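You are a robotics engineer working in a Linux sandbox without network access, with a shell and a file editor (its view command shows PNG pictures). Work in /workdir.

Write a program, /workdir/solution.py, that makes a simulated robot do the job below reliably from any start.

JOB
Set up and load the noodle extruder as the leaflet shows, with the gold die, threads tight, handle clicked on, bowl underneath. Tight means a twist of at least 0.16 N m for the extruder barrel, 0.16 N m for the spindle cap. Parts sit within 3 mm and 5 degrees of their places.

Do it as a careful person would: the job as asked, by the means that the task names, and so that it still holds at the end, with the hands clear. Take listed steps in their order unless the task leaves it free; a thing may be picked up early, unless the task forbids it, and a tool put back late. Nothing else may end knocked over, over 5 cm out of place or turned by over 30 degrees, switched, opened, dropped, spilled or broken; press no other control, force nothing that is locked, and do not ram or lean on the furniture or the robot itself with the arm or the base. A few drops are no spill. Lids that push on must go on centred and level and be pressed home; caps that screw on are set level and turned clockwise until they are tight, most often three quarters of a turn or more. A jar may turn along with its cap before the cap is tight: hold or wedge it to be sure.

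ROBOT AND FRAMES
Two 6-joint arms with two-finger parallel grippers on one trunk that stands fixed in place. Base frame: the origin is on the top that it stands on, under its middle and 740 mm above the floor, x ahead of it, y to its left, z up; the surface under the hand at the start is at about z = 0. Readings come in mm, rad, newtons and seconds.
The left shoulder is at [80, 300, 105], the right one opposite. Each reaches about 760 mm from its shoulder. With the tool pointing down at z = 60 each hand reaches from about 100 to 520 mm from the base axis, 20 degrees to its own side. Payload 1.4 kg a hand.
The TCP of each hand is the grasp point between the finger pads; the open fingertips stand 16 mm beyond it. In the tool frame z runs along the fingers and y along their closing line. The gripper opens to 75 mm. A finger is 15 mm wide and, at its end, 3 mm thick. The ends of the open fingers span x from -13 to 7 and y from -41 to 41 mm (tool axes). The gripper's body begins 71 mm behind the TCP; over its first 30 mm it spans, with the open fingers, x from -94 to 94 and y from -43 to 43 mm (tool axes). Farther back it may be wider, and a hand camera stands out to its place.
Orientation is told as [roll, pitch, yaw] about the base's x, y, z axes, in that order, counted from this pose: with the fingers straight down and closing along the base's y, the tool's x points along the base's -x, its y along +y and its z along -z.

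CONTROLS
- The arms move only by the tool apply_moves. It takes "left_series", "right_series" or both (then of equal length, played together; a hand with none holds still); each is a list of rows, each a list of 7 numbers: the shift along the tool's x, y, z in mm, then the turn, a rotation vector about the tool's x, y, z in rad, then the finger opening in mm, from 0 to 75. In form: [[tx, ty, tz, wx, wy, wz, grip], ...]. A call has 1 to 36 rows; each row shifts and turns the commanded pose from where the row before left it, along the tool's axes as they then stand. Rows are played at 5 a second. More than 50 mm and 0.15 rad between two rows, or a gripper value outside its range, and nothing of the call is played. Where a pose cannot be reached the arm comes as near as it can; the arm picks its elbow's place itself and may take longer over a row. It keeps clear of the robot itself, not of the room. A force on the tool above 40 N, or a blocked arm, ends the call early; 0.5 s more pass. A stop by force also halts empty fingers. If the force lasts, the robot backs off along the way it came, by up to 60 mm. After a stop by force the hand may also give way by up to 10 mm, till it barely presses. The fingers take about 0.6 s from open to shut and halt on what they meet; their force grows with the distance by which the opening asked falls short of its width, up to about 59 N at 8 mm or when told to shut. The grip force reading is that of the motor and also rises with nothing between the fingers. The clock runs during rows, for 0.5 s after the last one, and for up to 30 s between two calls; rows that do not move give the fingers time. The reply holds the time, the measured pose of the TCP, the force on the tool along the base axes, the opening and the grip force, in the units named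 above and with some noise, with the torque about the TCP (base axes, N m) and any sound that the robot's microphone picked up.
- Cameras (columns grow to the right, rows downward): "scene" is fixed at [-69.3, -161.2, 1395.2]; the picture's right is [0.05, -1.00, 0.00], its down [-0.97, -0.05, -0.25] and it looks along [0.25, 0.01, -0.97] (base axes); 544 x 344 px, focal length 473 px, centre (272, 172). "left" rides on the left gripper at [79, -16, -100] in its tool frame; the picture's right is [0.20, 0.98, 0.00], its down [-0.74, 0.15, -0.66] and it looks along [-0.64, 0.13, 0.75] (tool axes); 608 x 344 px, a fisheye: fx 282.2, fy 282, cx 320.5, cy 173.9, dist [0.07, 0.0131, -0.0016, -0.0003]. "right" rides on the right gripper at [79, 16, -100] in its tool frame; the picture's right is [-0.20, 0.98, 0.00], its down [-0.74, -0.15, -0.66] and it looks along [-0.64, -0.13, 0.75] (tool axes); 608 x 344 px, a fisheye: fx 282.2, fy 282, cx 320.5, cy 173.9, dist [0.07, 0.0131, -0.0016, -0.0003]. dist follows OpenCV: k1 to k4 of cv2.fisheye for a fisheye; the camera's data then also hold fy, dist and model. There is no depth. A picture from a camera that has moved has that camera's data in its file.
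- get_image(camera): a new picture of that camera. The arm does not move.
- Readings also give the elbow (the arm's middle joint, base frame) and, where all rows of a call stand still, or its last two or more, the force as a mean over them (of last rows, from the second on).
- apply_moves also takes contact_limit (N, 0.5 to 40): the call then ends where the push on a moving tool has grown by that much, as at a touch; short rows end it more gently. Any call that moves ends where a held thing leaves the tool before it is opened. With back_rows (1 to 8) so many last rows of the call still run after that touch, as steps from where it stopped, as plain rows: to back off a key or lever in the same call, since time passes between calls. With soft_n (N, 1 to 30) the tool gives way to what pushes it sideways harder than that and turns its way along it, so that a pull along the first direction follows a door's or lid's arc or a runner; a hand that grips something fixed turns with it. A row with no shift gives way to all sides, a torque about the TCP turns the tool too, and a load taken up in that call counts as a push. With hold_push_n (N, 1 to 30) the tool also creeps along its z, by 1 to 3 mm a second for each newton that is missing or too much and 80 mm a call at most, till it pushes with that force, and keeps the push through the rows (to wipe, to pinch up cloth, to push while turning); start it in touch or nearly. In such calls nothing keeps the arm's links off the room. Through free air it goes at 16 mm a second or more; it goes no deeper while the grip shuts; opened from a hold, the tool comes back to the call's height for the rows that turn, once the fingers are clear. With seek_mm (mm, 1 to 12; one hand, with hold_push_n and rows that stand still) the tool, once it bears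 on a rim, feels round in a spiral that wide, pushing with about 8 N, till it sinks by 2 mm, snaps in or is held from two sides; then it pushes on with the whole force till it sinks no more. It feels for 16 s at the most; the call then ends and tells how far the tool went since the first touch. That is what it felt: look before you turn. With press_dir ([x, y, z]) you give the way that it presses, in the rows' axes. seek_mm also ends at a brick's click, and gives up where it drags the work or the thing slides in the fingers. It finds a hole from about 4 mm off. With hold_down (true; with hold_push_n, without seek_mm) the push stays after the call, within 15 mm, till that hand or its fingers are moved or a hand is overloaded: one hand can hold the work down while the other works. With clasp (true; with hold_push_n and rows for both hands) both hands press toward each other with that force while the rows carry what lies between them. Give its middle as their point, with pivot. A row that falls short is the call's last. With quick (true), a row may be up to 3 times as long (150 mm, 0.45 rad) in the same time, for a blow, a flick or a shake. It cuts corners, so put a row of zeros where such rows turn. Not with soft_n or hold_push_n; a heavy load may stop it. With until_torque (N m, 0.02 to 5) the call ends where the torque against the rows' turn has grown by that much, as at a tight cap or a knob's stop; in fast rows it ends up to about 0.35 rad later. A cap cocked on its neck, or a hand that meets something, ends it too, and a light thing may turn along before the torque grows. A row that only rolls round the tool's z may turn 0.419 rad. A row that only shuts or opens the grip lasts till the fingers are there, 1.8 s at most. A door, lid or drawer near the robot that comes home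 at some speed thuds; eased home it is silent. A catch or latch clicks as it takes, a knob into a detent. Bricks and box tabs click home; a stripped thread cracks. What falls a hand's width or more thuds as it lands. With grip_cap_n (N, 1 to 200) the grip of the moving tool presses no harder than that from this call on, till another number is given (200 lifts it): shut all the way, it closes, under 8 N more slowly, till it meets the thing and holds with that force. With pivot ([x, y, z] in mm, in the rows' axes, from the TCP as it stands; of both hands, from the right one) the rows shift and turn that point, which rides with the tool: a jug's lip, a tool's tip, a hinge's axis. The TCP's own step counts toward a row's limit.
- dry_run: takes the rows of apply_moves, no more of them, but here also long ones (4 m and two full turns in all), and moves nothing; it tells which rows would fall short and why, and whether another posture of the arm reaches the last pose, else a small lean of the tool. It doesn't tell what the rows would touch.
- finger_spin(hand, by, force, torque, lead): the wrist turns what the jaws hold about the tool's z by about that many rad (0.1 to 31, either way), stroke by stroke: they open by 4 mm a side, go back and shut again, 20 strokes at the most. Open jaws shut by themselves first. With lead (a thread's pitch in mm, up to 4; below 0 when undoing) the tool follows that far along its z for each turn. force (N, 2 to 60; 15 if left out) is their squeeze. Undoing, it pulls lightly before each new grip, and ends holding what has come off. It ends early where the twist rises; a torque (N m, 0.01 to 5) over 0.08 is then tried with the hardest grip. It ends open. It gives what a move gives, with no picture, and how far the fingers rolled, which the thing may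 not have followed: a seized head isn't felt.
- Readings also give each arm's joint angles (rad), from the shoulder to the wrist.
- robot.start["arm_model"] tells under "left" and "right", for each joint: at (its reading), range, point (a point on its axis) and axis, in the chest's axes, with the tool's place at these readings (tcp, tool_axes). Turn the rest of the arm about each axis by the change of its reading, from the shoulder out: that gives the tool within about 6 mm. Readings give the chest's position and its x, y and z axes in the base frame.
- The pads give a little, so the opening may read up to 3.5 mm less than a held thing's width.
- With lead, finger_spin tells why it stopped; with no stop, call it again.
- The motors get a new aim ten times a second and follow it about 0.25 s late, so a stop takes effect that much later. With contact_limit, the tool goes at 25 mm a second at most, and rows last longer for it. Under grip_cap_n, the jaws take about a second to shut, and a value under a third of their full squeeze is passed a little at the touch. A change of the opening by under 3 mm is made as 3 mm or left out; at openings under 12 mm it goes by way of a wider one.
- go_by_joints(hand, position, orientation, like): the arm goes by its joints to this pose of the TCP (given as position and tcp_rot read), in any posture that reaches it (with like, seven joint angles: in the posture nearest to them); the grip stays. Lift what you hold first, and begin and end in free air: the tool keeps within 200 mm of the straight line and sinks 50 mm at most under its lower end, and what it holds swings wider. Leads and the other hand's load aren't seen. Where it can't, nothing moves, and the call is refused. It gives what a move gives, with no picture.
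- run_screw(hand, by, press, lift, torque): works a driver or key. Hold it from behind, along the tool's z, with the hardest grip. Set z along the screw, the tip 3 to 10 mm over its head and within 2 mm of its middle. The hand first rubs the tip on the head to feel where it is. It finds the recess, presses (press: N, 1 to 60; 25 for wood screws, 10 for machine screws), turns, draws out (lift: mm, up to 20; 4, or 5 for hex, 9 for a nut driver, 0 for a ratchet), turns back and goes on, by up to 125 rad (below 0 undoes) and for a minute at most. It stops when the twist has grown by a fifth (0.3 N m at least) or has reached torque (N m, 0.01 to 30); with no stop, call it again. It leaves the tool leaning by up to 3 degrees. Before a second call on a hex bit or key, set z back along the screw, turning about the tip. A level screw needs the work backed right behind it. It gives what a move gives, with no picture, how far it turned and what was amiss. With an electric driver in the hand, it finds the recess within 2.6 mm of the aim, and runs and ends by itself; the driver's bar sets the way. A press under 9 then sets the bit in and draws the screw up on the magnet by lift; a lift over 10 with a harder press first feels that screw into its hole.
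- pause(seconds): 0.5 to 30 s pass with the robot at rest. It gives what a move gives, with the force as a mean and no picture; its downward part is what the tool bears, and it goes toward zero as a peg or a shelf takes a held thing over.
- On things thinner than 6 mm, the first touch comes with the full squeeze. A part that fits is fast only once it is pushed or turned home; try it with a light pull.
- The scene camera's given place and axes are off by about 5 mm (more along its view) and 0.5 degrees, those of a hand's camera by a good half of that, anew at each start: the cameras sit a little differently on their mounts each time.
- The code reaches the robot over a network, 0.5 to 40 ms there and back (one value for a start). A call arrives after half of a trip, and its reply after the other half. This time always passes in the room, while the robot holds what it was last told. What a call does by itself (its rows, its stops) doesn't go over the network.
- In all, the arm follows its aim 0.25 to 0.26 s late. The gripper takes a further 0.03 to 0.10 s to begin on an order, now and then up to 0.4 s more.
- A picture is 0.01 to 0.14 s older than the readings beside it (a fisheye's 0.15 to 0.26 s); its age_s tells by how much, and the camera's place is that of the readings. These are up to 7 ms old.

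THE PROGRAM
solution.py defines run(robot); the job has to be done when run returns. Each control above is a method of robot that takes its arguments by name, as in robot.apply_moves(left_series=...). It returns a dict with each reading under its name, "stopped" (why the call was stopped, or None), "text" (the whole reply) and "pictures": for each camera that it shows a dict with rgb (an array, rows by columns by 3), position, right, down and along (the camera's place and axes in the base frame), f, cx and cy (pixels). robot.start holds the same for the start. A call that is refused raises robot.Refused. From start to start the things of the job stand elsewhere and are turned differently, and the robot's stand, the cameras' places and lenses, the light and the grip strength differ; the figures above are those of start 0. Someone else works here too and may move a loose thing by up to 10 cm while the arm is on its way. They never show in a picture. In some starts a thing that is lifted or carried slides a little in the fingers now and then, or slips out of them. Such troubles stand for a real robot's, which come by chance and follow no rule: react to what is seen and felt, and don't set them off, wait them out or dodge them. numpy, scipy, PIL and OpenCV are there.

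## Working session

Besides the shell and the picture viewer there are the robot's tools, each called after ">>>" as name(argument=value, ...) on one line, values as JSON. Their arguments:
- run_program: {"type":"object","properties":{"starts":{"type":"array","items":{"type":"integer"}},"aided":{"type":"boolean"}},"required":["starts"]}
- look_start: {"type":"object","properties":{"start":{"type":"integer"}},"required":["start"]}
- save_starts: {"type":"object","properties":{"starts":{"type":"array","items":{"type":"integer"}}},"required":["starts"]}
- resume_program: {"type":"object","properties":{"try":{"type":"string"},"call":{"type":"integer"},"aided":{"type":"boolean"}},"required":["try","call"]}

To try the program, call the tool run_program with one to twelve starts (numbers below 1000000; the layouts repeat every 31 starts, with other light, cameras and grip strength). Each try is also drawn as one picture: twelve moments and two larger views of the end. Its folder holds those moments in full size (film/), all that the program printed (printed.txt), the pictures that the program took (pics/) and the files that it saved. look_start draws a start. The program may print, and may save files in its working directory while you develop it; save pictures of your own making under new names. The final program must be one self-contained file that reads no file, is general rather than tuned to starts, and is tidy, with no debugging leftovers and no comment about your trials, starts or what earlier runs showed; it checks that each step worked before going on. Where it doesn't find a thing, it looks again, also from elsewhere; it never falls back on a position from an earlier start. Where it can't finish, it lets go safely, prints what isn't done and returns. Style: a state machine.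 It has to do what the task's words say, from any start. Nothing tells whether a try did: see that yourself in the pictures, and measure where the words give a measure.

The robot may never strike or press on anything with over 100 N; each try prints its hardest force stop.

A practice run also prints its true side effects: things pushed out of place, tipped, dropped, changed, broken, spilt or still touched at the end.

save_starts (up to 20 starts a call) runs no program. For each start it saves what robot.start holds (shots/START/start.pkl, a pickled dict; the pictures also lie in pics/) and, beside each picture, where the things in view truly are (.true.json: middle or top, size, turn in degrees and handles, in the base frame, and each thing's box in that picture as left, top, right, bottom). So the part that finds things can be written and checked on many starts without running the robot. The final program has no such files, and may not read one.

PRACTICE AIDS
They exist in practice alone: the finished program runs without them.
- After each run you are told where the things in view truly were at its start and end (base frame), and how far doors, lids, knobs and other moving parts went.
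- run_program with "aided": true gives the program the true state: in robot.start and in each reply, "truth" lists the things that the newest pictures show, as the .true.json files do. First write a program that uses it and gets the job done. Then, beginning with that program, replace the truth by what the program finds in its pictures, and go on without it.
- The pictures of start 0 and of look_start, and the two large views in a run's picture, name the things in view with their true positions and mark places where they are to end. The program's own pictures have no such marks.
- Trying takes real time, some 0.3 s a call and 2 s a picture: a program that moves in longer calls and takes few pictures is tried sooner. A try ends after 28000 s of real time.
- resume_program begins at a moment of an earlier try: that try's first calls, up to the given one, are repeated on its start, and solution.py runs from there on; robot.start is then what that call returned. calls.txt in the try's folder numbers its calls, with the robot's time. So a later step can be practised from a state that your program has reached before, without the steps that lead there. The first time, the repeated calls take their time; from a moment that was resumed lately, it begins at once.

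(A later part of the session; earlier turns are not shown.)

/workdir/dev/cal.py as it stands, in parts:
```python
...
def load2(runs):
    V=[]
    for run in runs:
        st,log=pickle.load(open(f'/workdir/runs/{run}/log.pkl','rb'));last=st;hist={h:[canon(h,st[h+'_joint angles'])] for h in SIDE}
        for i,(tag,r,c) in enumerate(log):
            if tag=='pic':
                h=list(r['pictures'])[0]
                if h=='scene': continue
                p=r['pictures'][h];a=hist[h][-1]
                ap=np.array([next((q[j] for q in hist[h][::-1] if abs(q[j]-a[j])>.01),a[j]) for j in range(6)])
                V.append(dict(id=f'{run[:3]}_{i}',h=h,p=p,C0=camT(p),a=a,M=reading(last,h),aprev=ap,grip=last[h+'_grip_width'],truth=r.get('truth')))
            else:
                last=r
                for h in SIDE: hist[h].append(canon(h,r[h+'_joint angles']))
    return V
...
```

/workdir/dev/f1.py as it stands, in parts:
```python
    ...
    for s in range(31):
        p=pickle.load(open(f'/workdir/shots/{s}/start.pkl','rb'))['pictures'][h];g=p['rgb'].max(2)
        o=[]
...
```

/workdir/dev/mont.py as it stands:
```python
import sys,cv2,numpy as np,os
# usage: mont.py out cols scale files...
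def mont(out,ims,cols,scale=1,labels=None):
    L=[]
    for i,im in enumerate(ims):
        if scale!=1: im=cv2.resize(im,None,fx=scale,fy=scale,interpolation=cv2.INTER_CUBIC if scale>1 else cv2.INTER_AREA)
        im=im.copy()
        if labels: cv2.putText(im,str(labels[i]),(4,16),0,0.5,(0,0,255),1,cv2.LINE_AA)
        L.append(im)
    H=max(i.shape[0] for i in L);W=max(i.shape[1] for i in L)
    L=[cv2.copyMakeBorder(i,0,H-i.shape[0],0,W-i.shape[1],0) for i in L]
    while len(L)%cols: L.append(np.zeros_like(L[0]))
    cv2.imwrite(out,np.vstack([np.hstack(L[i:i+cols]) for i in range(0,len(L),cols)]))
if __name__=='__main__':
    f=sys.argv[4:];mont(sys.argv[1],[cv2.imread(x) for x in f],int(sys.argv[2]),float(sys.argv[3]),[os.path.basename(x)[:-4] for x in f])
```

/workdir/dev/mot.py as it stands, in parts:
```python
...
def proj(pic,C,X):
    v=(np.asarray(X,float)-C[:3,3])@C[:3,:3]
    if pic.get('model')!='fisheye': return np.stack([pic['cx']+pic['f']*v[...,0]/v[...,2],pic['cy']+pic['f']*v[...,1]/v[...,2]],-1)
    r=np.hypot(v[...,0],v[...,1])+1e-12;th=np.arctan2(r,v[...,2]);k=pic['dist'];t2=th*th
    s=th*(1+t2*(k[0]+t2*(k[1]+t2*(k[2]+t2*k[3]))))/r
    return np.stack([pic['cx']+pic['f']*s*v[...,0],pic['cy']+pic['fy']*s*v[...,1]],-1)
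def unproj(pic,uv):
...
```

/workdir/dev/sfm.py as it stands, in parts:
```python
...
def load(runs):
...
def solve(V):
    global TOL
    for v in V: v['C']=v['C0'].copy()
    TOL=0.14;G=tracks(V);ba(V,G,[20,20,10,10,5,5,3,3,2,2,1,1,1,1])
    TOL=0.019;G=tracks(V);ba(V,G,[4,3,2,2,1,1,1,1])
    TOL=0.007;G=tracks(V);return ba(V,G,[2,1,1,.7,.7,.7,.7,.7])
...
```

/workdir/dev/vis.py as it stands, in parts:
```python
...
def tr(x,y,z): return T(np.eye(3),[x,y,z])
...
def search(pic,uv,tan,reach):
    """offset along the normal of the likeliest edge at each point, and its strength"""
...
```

View /workdir/view/a.png

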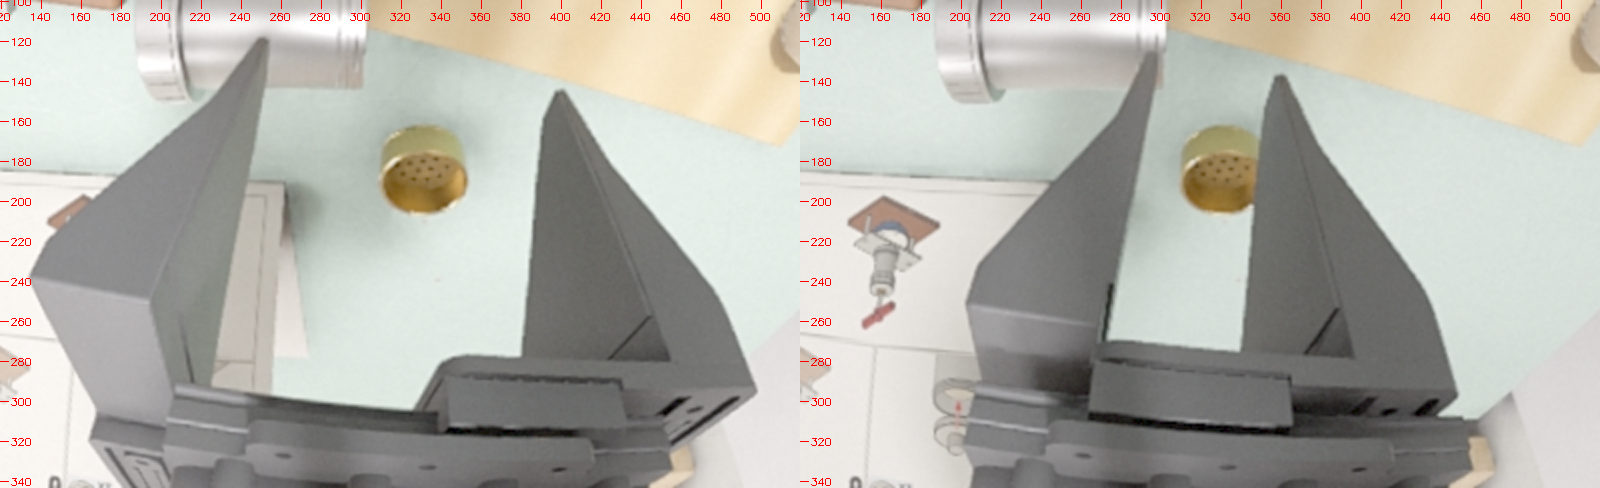

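```bash
cd /workdir; cat > dev/f2.py <<'EOF'
import sys;sys.path.insert(0,'/workdir/dev')
from cal import *
from mont import mont
V=[v for v in load2(['006_start0']) if v['h']=='left'][-8:]
p=V[0]['p'];C=CAM['left']@T(rv(np.radians([-.24,-.09,.17])),[-2.6,2.2,-5.2])
def tri(obs):
    A=np.zeros((3,3));B=np.zeros(3)
    for s,g,uv in obs:
        d=C[:3,:3]@unproj(p,uv);o=C[:3,3]-[0,s*g/2,0];d=d*[1,s,1];o=o*[1,s,1];P=np.eye(3)-np.outer(d,d);A+=P;B+=P@o
    return np.linalg.solve(A,B)
for n,o in dict(tip=[(251,119),(295,126),(400,145),(360,137)],kink=[(226,150),(278,160),(419,180),(378,173)],outer=[(143,222),(209,232),(479,243),(434,246)],front=[(194,249),(269,260),(446,257),(389,254)],back=[None,None,(392,158),(353,150)],out2=[(135,237),(203,250),None,None]).items():
    print(n,tri([(s,g,uv) for (s,g),uv in zip([(-1,75),(-1,30),(1,75),(1,30)],o) if uv]))
for uv,g in [((381,277),75),((341,275),30),((392,158),75),((353,150),30)]:
    d=C[:3,:3]@unproj(p,uv);print('back edge',C[:3,3]+d*(g/2-C[1,3])/d[1])
EOF
python3 dev/f2.py
```

```text
tip [ 6.48   1.305 12.868]
kink [  4.36    6.955 -11.461]
outer [  3.885  25.037 -50.335]
front [  6.613   4.06  -58.627]
back [-3.443  0.797 14.351]
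out2 [  5.225  24.526 -61.142]
back edge [-41.392  37.5   -37.103]
back edge [-37.081  15.    -39.991]
back edge [-2.546 37.5   12.523]
back edge [-1.249 15.    11.74 ]
```

```bash
cd /workdir; cat > dev/f3.py <<'EOF'
import sys;sys.path.insert(0,'/workdir/dev')
from cal import *
from mont import mont
V=[v for v in load2(['006_start0']) if v['h']=='left'][-8:]
G=[dict(h='left',pics=[(v['p'],v['grip']) for v in V[2:]])]
for s in range(31):
    st=pickle.load(open(f'/workdir/shots/{s}/start.pkl','rb'))
    for h in SIDE: G.append(dict(h=h,pics=[(st['pictures'][h],75)]))
def wire(d,g):
    xb0,xb1,x0,d0,x1,d1,x2,d2=d;P=[];D=[]
    for s in (-1,1):
        for a,b,n in [((xb0,0,12),(xb1,0,-34),20),((x0,d0,13),(x1,d1,-9),10),((x1,d1+1.2,-13.5),(x2,d2,-48),16)]:
            a,b=(np.array([q[0],s*(q[1]+g/2),q[2]]) for q in (a,b));P.append(a+np.linspace(0,1,n)[:,None]*(b-a));D.append(np.tile((b-a)/np.linalg.norm(b-a),(n,1)))
    return np.vstack(P),np.vstack(D)
d=np.array([-4,-37,5,1.7,5,6.5,4.5,24.])
def meas(p,C,X,D,reach):
    uv=proj(p,C,X);t=proj(p,C,X+.1*D)-uv;t/=np.linalg.norm(t,axis=1,keepdims=True);off,st,nrm=search(p,uv,t,reach)
    return off,st,np.stack([((proj(p,C,X+.1*e)-uv)*nrm).sum(1)*10 for e in np.eye(3)],1),uv
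for g in G:
    g['m']=np.zeros(6);p,o=g['pics'][-1];C=CAM[g['h']];X,D=wire(d,o);uv=proj(p,C,X);t=proj(p,C,X+.1*D)-uv;t/=np.linalg.norm(t,axis=1,keepdims=True)
    gray=cv2.GaussianBlur(np.log(p['rgb'].max(2).astype(np.float32)+20),(0,0),1);gx,gy=cv2.Sobel(gray,-1,1,0),cv2.Sobel(gray,-1,0,1)
    sg=np.repeat([-1,1,1,1,-1,-1],[20,10,16,20,10,16]);best=[]
    for m in itertools.product(np.arange(-7,7.1,1),np.arange(-7,7.1,1),np.arange(-6,6.1,3)):
        u=proj(p,C@tr(*m),X).round().astype(int);best.append((np.tanh(sg*(gx[u[:,1],u[:,0]]*-t[:,1]+gy[u[:,1],u[:,0]]*t[:,0])).sum(),m))
    sc=np.array([b[0] for b in best]);k=np.abs(sc).argmax();g['m'][:3]=best[k][1];g['sc']=sc[k]
print([int(g['sc']) for g in G])
for it,reach in enumerate([5,4,4,3,3,2,2,2,2,2,2,2]):
    N=8+6*len(G);H=np.zeros((N,N));b=np.zeros(N);R=[]
    for i,g in enumerate(G):
        C=CAM[g['h']]@T(rv(g['m'][3:]),g['m'][:3])
        for p,o in g['pics']:
            X,D=wire(d,o);off,st,J0,uv=meas(p,C,X,D,reach);J=np.zeros((len(X),N))
            for k in range(8): J[:,k]=((wire(d+np.eye(8)[k],o)[0]-X)*J0).sum(1)
            J[:,8+6*i:11+6*i]=-J0@CAM[g['h']][:3,:3];J[:,11+6*i:14+6*i]=-np.cross(X-C[:3,3],J0)@C[:3,:3]
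            w=st**2/(st**2+9)/(1+(off/(.3*reach))**2)*4;H+=J.T@(J*w[:,None]);b+=J.T@(w*off);R+=list(off)
    pw=np.r_[np.full(8,.1 if it>1 else 1e5),np.tile([1/2.5**2]*3+[1/.005**2]*3,len(G))];b[8:]-=pw[8:]*np.concatenate([g['m'] for g in G])
    s=np.linalg.solve(H+np.diag(pw),b);d+=s[:8]
    for i,g in enumerate(G): g['m']+=s[8+6*i:14+6*i]
print(d,np.median(np.abs(R)));m=np.array([g['m'] for g in G]);m[:,3:]=np.degrees(m[:,3:]);print(m[:3],m[1::2].mean(0),m[2::2].mean(0),m.std(0))
ims=[]
for g in [G[0],G[2],G[7],G[12]]:
    p,o=g['pics'][0];C=CAM[g['h']]@T(rv(g['m'][3:]),g['m'][:3]);im=cv2.resize(p['rgb'][100:300,130:530,::-1],None,fx=2,fy=2)
    for u in (proj(p,C,wire(d,o)[0])-[130,100]+.5)*2-.5: cv2.circle(im,(int(u[0]*8),int(u[1]*8)),9,(255,0,255),-1,cv2.LINE_AA,3)
    ims.append(im)
mont('/workdir/view/a.png',ims[:2],2)
EOF
export OMP_NUM_THREADS=1 OPENBLAS_NUM_THREADS=1;time python3 dev/f3.py
```

```text
[67, 64, 57, 67, 62, 68, 66, 72, 63, 76, 65, 69, 70, 69, 62, 67, 61, 60, 68, 67, 64, 63, 69, 63, 61, 71, 63, 64, 65, 69, 63, 67, 63, 64, 68, 66, 70, 73, 58, 67, 67, 70, 64, 50, 69, 68, 56, 64, 70, 63, 67, 64, 64, 68, 62, 61, 64, 67, 67, 65, 67, 68, 59]
[ -9.957 -41.64    7.544   2.88    8.751   5.785  10.611  19.273] 0.13657095283269882
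[[-1.088  1.127 -3.899  0.304 -0.752 -0.054]
 [-2.952 -0.085 -3.704 -0.059 -0.029 -0.418]
 [-0.727 -2.961 -4.073  0.065 -0.067  0.411]] [ 0.247 -1.509  1.652  0.106  0.035 -0.39 ] [ 0.444 -1.592  1.921  0.096  0.061  0.521] [1.603 1.738 3.294 0.165 0.16  0.473]
real	0m5.156s
user	0m5.028s
sys	0m0.171s
```

View /workdir/view/a.png

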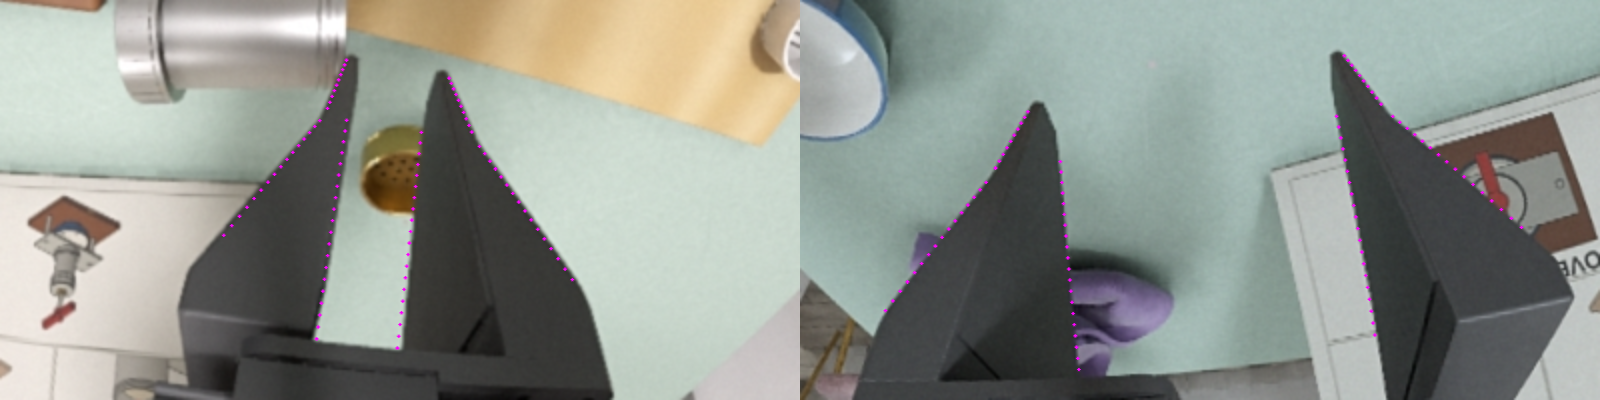

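```bash
cd /workdir; python3 - <<'EOF'
s=open('dev/f3.py').read()
s=s.replace("xb0,xb1,x0,d0,x1,d1,x2,d2=d","xb0,xb1,x0,d0,x1,d1,x2,d2,e0,e1,x3,d3=d").replace("((xb0,0,12),(xb1,0,-34),20)","((xb0,e0,12),(xb1,e1,-34),20)").replace("(x1,d1+1.2,-13.5)","(x3,d3,-13.5)")
s=s.replace("4.5,24.])","4.5,24.,0,0,5,7.7])").replace("N=8+6","N=12+6").replace("range(8): J[:,k]=((wire(d+np.eye(8)[k]","range(12): J[:,k]=((wire(d+np.eye(12)[k]").replace("8+6*i:11+6*i","12+6*i:15+6*i").replace("11+6*i:14+6*i","15+6*i:18+6*i").replace("np.full(8,","np.full(12,").replace("b[8:]-=pw[8:]","b[12:]-=pw[12:]").replace("d+=s[:8]","d+=s[:12]").replace("s[8+6*i:14+6*i]","s[12+6*i:18+6*i]")
s=s.replace("    s=np.linalg.solve(H+np.diag(pw),b)","    for o in (1,2):\n        A=np.zeros((6,N))\n        for i in range(o,len(G),2): A[:,12+6*i:18+6*i]=np.diag([1,1,1,300,300,300])/31*(10 if it>1 else 0)\n        H+=A.T@A;b-=A.T@(A[:,12:]@np.concatenate([g['m'] for g in G]))\n    s=np.linalg.solve(H+np.diag(pw),b)")
s=s.replace("[5,4,4,3,3,2,2,2,2,2,2,2]","[5,4,4,3,3,3,3,2,2,2,2,2,2,2,2,2]").replace("print([int(g['sc']) for g in G])","")
open('dev/f3.py','w').write(s)
EOF
export OMP_NUM_THREADS=1 OPENBLAS_NUM_THREADS=1;time python3 dev/f3.py
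```

```text
[ -6.955 -49.195   6.556   3.084   6.547   7.009   6.636  22.522  -0.36    2.214   6.724   8.04 ] 0.10033069550991058
[[-3.067  1.163 -5.522 -0.264 -0.045  0.155]
 [-3.368  1.316 -5.47  -0.169  0.041  0.072]
 [-0.709 -1.791 -6.016 -0.167 -0.025 -0.073]] [ 0.085 -0.018 -0.148 -0.001  0.027  0.037] [ 0.584 -0.062  0.087  0.007  0.068  0.028] [1.74  1.875 3.339 0.148 0.124 0.136]
real	0m6.222s
user	0m6.084s
sys	0m0.175s
```

```bash
cd /workdir; ls; ls dev runs; wc -l dev/*.py; cat solution.py | head -80
```

```text
dev
pics
runs
shots
solution.py
start0
view
dev:
W0.pkl
__pycache__
cal.py
cal2.py
f1.py
f2.py
f3.py
fiterr.py
kin.py
m1.pkl
m2.py
m3.py
meas.py
mont.py
mot.py
sfm.py
sfm0.pkl
sfm0b.pkl
vis.py

runs:
002_start1
004_start0
005_start0
006_start0
  114 dev/cal.py
   23 dev/cal2.py
   23 dev/f1.py
   14 dev/f2.py
   49 dev/f3.py
   34 dev/fiterr.py
   43 dev/kin.py
   14 dev/m2.py
   32 dev/m3.py
   40 dev/meas.py
   15 dev/mont.py
   66 dev/mot.py
   88 dev/sfm.py
   90 dev/vis.py
  645 total
import sys,os,time
sys.path.insert(0,'/workdir/dev')
from mot import *
def run(robot):
    sys.stdout=open('out.txt','w')
    b=Bot(robot);rng=np.random.default_rng(0)
    b.sync('left',T(rpy(0,-0.3,0),[380,280,170]))
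    b.sync('right',T(rpy(0,-0.3,0),[380,-280,170]))
    # the right camera looks at the left gripper
    b.goj('right',T(rpy(0,-0.55,1.45),[330,-90,200]))
    for yaw,g in [(0,75),(-0.8,75),(-1.57,75),(-2.2,75),(0.8,75),(1.2,75),(-1.57,0),(0,0)]:
        b.goj('left',T(rpy(0,0,yaw),[330,170,120]),grip=g);b.play('left',[b.cmd['left']]);b.pic('right');b.pic('left')
    for g in [10,20,30,40,50,60,75]:
        b.play('left',[b.cmd['left']]*3,grip=g);b.pic('left')
    b.goj('right',T(rpy(0,-0.3,0),[380,-280,170]))
    # friction of each joint
    M0=T(rpy(0,-0.4,-0.3),[360,200,160]);b.goj('left',M0);a0=ik('left',M0)
    for d in [0,.5,1,1.5,2,2.2,2.4,2.6,2.8,3,2.8,2.6,2.4,2.2,2,1.8,1.6,1.4,1.2,1,.5,0,-.5,-1,-1.1,-1.2,-1.3,-1.4]:
        b.play('left',[fk('left',a0+np.radians(d))],tag='fr %.1f'%d)
    b.save();sys.stdout.flush()
```

```bash
cd /workdir; cat dev/kin.py dev/mot.py
```

```text
import numpy as np
from scipy.spatial.transform import Rotation as Ro
np.set_printoptions(precision=3,suppress=True,linewidth=200)
SIDE={'left':1.0,'right':-1.0}
DOWN=np.diag([-1.,1.,-1.])
def rx(a): c,s=np.cos(a),np.sin(a); return np.array([[1,0,0],[0,c,-s],[0,s,c]])
def ry(a): c,s=np.cos(a),np.sin(a); return np.array([[c,0,s],[0,1,0],[-s,0,c]])
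def rz(a): c,s=np.cos(a),np.sin(a); return np.array([[c,-s,0],[s,c,0],[0,0,1]])
def rv(v): return Ro.from_rotvec(v).as_matrix()
def lg(R): return Ro.from_matrix(R).as_rotvec()
def T(R,p):
    M=np.eye(4);M[:3,:3]=R;M[:3,3]=p;return M
def inv(M): return T(M[:3,:3].T,-M[:3,:3].T@M[:3,3])
def rpy(r,p,y): return rz(y)@ry(p)@rx(r)@DOWN
LO=np.array([-2.58,-1.536,0.035,-1.536,-1.536,-2.059]);HI=np.array([2.58,2.059,3.054,1.536,1.536,2.059])
def canon(h,q):
    s=SIDE[h];return np.array([-s*q[0],q[1],q[3],q[4],s*(q[5]-np.pi/2),s*q[6]])
def raw(h,a):
    s=SIDE[h];return [-s*a[0],a[1],0.,a[2],a[3],s*a[4]+np.pi/2,s*a[5]]
def fk(h,a,full=False):
    R=rz(a[0]);p0=np.array([60,300*SIDE[h],105.])+R@[20,0,0]
    R=R@ry(a[1]);p1=p0+R@[0,0,264.]
    R=R@ry(a[2]-np.pi/2);p2=p1+R@[245,0,60.]
    R=R@ry(a[3]-np.pi/2);p3=p2+R@[0,0,-74.]
    R=R@rx(a[4])@rz(a[5])@DOWN;p=p3+R@[44,0,166.3]
    return (T(R,p),[p0,p1,p2,p3]) if full else T(R,p)
def ik(h,M):
    R,p=M[:3,:3],M[:3,3]
    w=p-R@[44,0,166.3]-[60,300*SIDE[h],105.]
    a1=np.arctan2(w[1],w[0]);Rl=rz(-a1)@R@DOWN;u=Rl[:,2]
    a5=-np.arcsin(np.clip(u[1],-1,1));pit=np.arctan2(u[0],u[2])
    B=(ry(pit)@rx(a5)).T@Rl;a6=np.arctan2(B[1,0],B[0,0])
    r=np.hypot(w[0],w[1])-20+74*np.sin(pit);z=w[2]+74*np.cos(pit)
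    L=np.hypot(245,60);c=(r*r+z*z-264**2-L*L)/(2*264*L)
    if abs(c)>1: return None
    e=np.arccos(c);a2=np.arctan2(r,z)-np.arctan2(L*np.sin(e),264+L*c);a3=e+np.arctan2(60,245)
    return np.array([a1,a2,a3,pit+np.pi-a2-a3,a5,a6])
def margin(h,M):
    a=ik(h,M)
    if a is None: return -1
    return min((a-LO).min(),(HI-a).min(),a[2]-0.5)
def reading(r,h): return T(rpy(*r[h+'_tcp_rot']),r[h+'_position'])
def camT(p): return T(np.array([p['right'],p['down'],p['along']]).T,p['position'])
from kin import *
import pickle, os
def rows_for(poses,start,grip):
    out=[];M=start
    for P in poses:
        D=inv(M)@P;out.append([*map(float,D[:3,3]),*map(float,lg(D[:3,:3])),float(grip)]);M=P
    return out
def line(A,B,step=40,ang=0.13):
    w=lg(A[:3,:3].T@B[:3,:3]);n=int(max(1,np.ceil(np.linalg.norm(B[:3,3]-A[:3,3])/step),np.ceil(np.linalg.norm(w)/ang)))
    return [T(A[:3,:3]@rv(w*k/n),A[:3,3]+(B[:3,3]-A[:3,3])*k/n) for k in range(1,n+1)]
def jline(h,A,B,step=45,ang=0.14):
    a,b=ik(h,A),ik(h,B)
    for n in range(1,200):
        P=[A]+[fk(h,a+(b-a)*k/n) for k in range(1,n+1)]
        if all(np.linalg.norm(p[:3,3]-q[:3,3])<step and np.linalg.norm(lg(p[:3,:3].T@q[:3,:3]))<ang for p,q in zip(P,P[1:])): return P[1:]
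class Bot:
    def __init__(s,robot):
        s.r=robot;s.last=robot.start;s.cmd={h:reading(robot.start,h) for h in SIDE};s.grip={h:75. for h in SIDE};s.log=[]
    def note(s,tag,r,h=None):
        s.last=r
        s.log.append((tag,{k:v for k,v in r.items()},{h:s.cmd[h].copy() for h in SIDE}))
        if h:
            M=reading(r,h);print(tag,h,'t%.1f'%r['time'],'err',M[:3,3]-s.cmd[h][:3,3],np.degrees(lg(M[:3,:3]@s.cmd[h][:3,:3].T)),'dq',np.degrees(canon(h,r[h+'_joint angles'])-ik(h,s.cmd[h])).round(1),'F',r[h+'_force'],'Tq',r[h+'_torque'],'w',r[h+'_grip_width'],r[h+'_grip_force'],r['stopped'],list(r.get('pictures',{})))
    def play(s,h,poses,grip=None,tag='mv',**kw):
        if grip is not None: s.grip[h]=grip
        for i in range(0,len(poses),36):
            r=s.r.apply_moves(**{h+'_series':rows_for(poses[i:i+36],s.cmd[h],s.grip[h])},**kw)
            s.cmd[h]=poses[i:i+36][-1];s.note(tag,r,h)
            if r['stopped']: print(r['text']);break
        return r
    def goj(s,h,M,**kw): return s.play(h,jline(h,s.cmd[h],M)+[M],**kw)
    def gol(s,h,M,step=40,**kw): return s.play(h,line(s.cmd[h],M,step)+[M],**kw)
    def sync(s,h,M):
        r=s.r.go_by_joints(hand=h,position=list(map(float,M[:3,3])),orientation=list(map(float,Ro.from_matrix(M[:3,:3]@DOWN).as_euler('xyz'))))
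        s.cmd[h]=M;s.note('sync',r,h);return r
    def pic(s,h):
        r=s.r.get_image(camera=h);s.note('pic',r);return r
    def save(s): pickle.dump((s.r.start,s.log),open('log.pkl','wb'))
CAM={'left':T(np.array([[0.2025,-0.7386,-0.6430],[0.9793,0.1523,0.1335],[-0.0007,-0.6567,0.7541]]),[79,-16,-100.2]),
     'right':T(np.array([[-0.2025,-0.7386,-0.6430],[0.9793,-0.1523,-0.1335],[0.0007,-0.6567,0.7541]]),[79,16,-100.2])}
for h in CAM: CAM[h][:3,:3]=Ro.from_matrix(CAM[h][:3,:3]).as_matrix()
HULL=np.array([[0,41,16],[0,-41,16],[-94,43,-71],[-94,-43,-71],[94,43,-71],[94,-43,-71],[100,0,-100],[-44,0,-166]])
def rand_view(h,target,dmin,dmax,rng,zmin=110,xmax=470):
    for _ in range(200000):
        a=rng.uniform(LO+0.06,HI-0.06)
        a[0]=rng.uniform(-1.5,1.5);a[1]=rng.uniform(-0.6,1.2);a[2]=rng.uniform(0.9,2.6);a[3]=rng.uniform(0.3,1.48);a[4]=rng.uniform(-.9,.9)
        M=fk(h,a);C=M@CAM[h];v=(inv(C)@[*target,1])[:3];d=np.linalg.norm(v)
        if not(dmin<d<dmax) or v[2]<0: continue
        if not(-0.45<v[1]/v[2]<-0.15 and abs(v[0]/v[2])<0.5): continue
        P=HULL@M[:3,:3].T+M[:3,3]
        if P[:,2].min()<zmin or P[:,0].max()>xmax+0.5*P[:,2].min() or P[:,0].min()<130 or (P[:,1]*SIDE[h]).min()<-150: continue
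        return M
def proj(pic,C,X):
    v=(np.asarray(X,float)-C[:3,3])@C[:3,:3]
    if pic.get('model')!='fisheye': return np.stack([pic['cx']+pic['f']*v[...,0]/v[...,2],pic['cy']+pic['f']*v[...,1]/v[...,2]],-1)
    r=np.hypot(v[...,0],v[...,1])+1e-12;th=np.arctan2(r,v[...,2]);k=pic['dist'];t2=th*th
    s=th*(1+t2*(k[0]+t2*(k[1]+t2*(k[2]+t2*k[3]))))/r
    return np.stack([pic['cx']+pic['f']*s*v[...,0],pic['cy']+pic['fy']*s*v[...,1]],-1)
def unproj(pic,uv):
    uv=np.asarray(uv,float);x=(uv[...,0]-pic['cx'])/pic['f'];y=(uv[...,1]-pic['cy'])/pic.get('fy',pic['f'])
    if pic.get('model')!='fisheye':
        v=np.stack([x,y,np.ones_like(x)],-1);return v/np.linalg.norm(v,axis=-1,keepdims=True)
    r=np.hypot(x,y)+1e-12;th=r.copy();k=pic['dist']
    for _ in range(8):
        t2=th*th;th=r/(1+t2*(k[0]+t2*(k[1]+t2*(k[2]+t2*k[3]))))
    return np.stack([np.sin(th)*x/r,np.sin(th)*y/r,np.cos(th)],-1)
```

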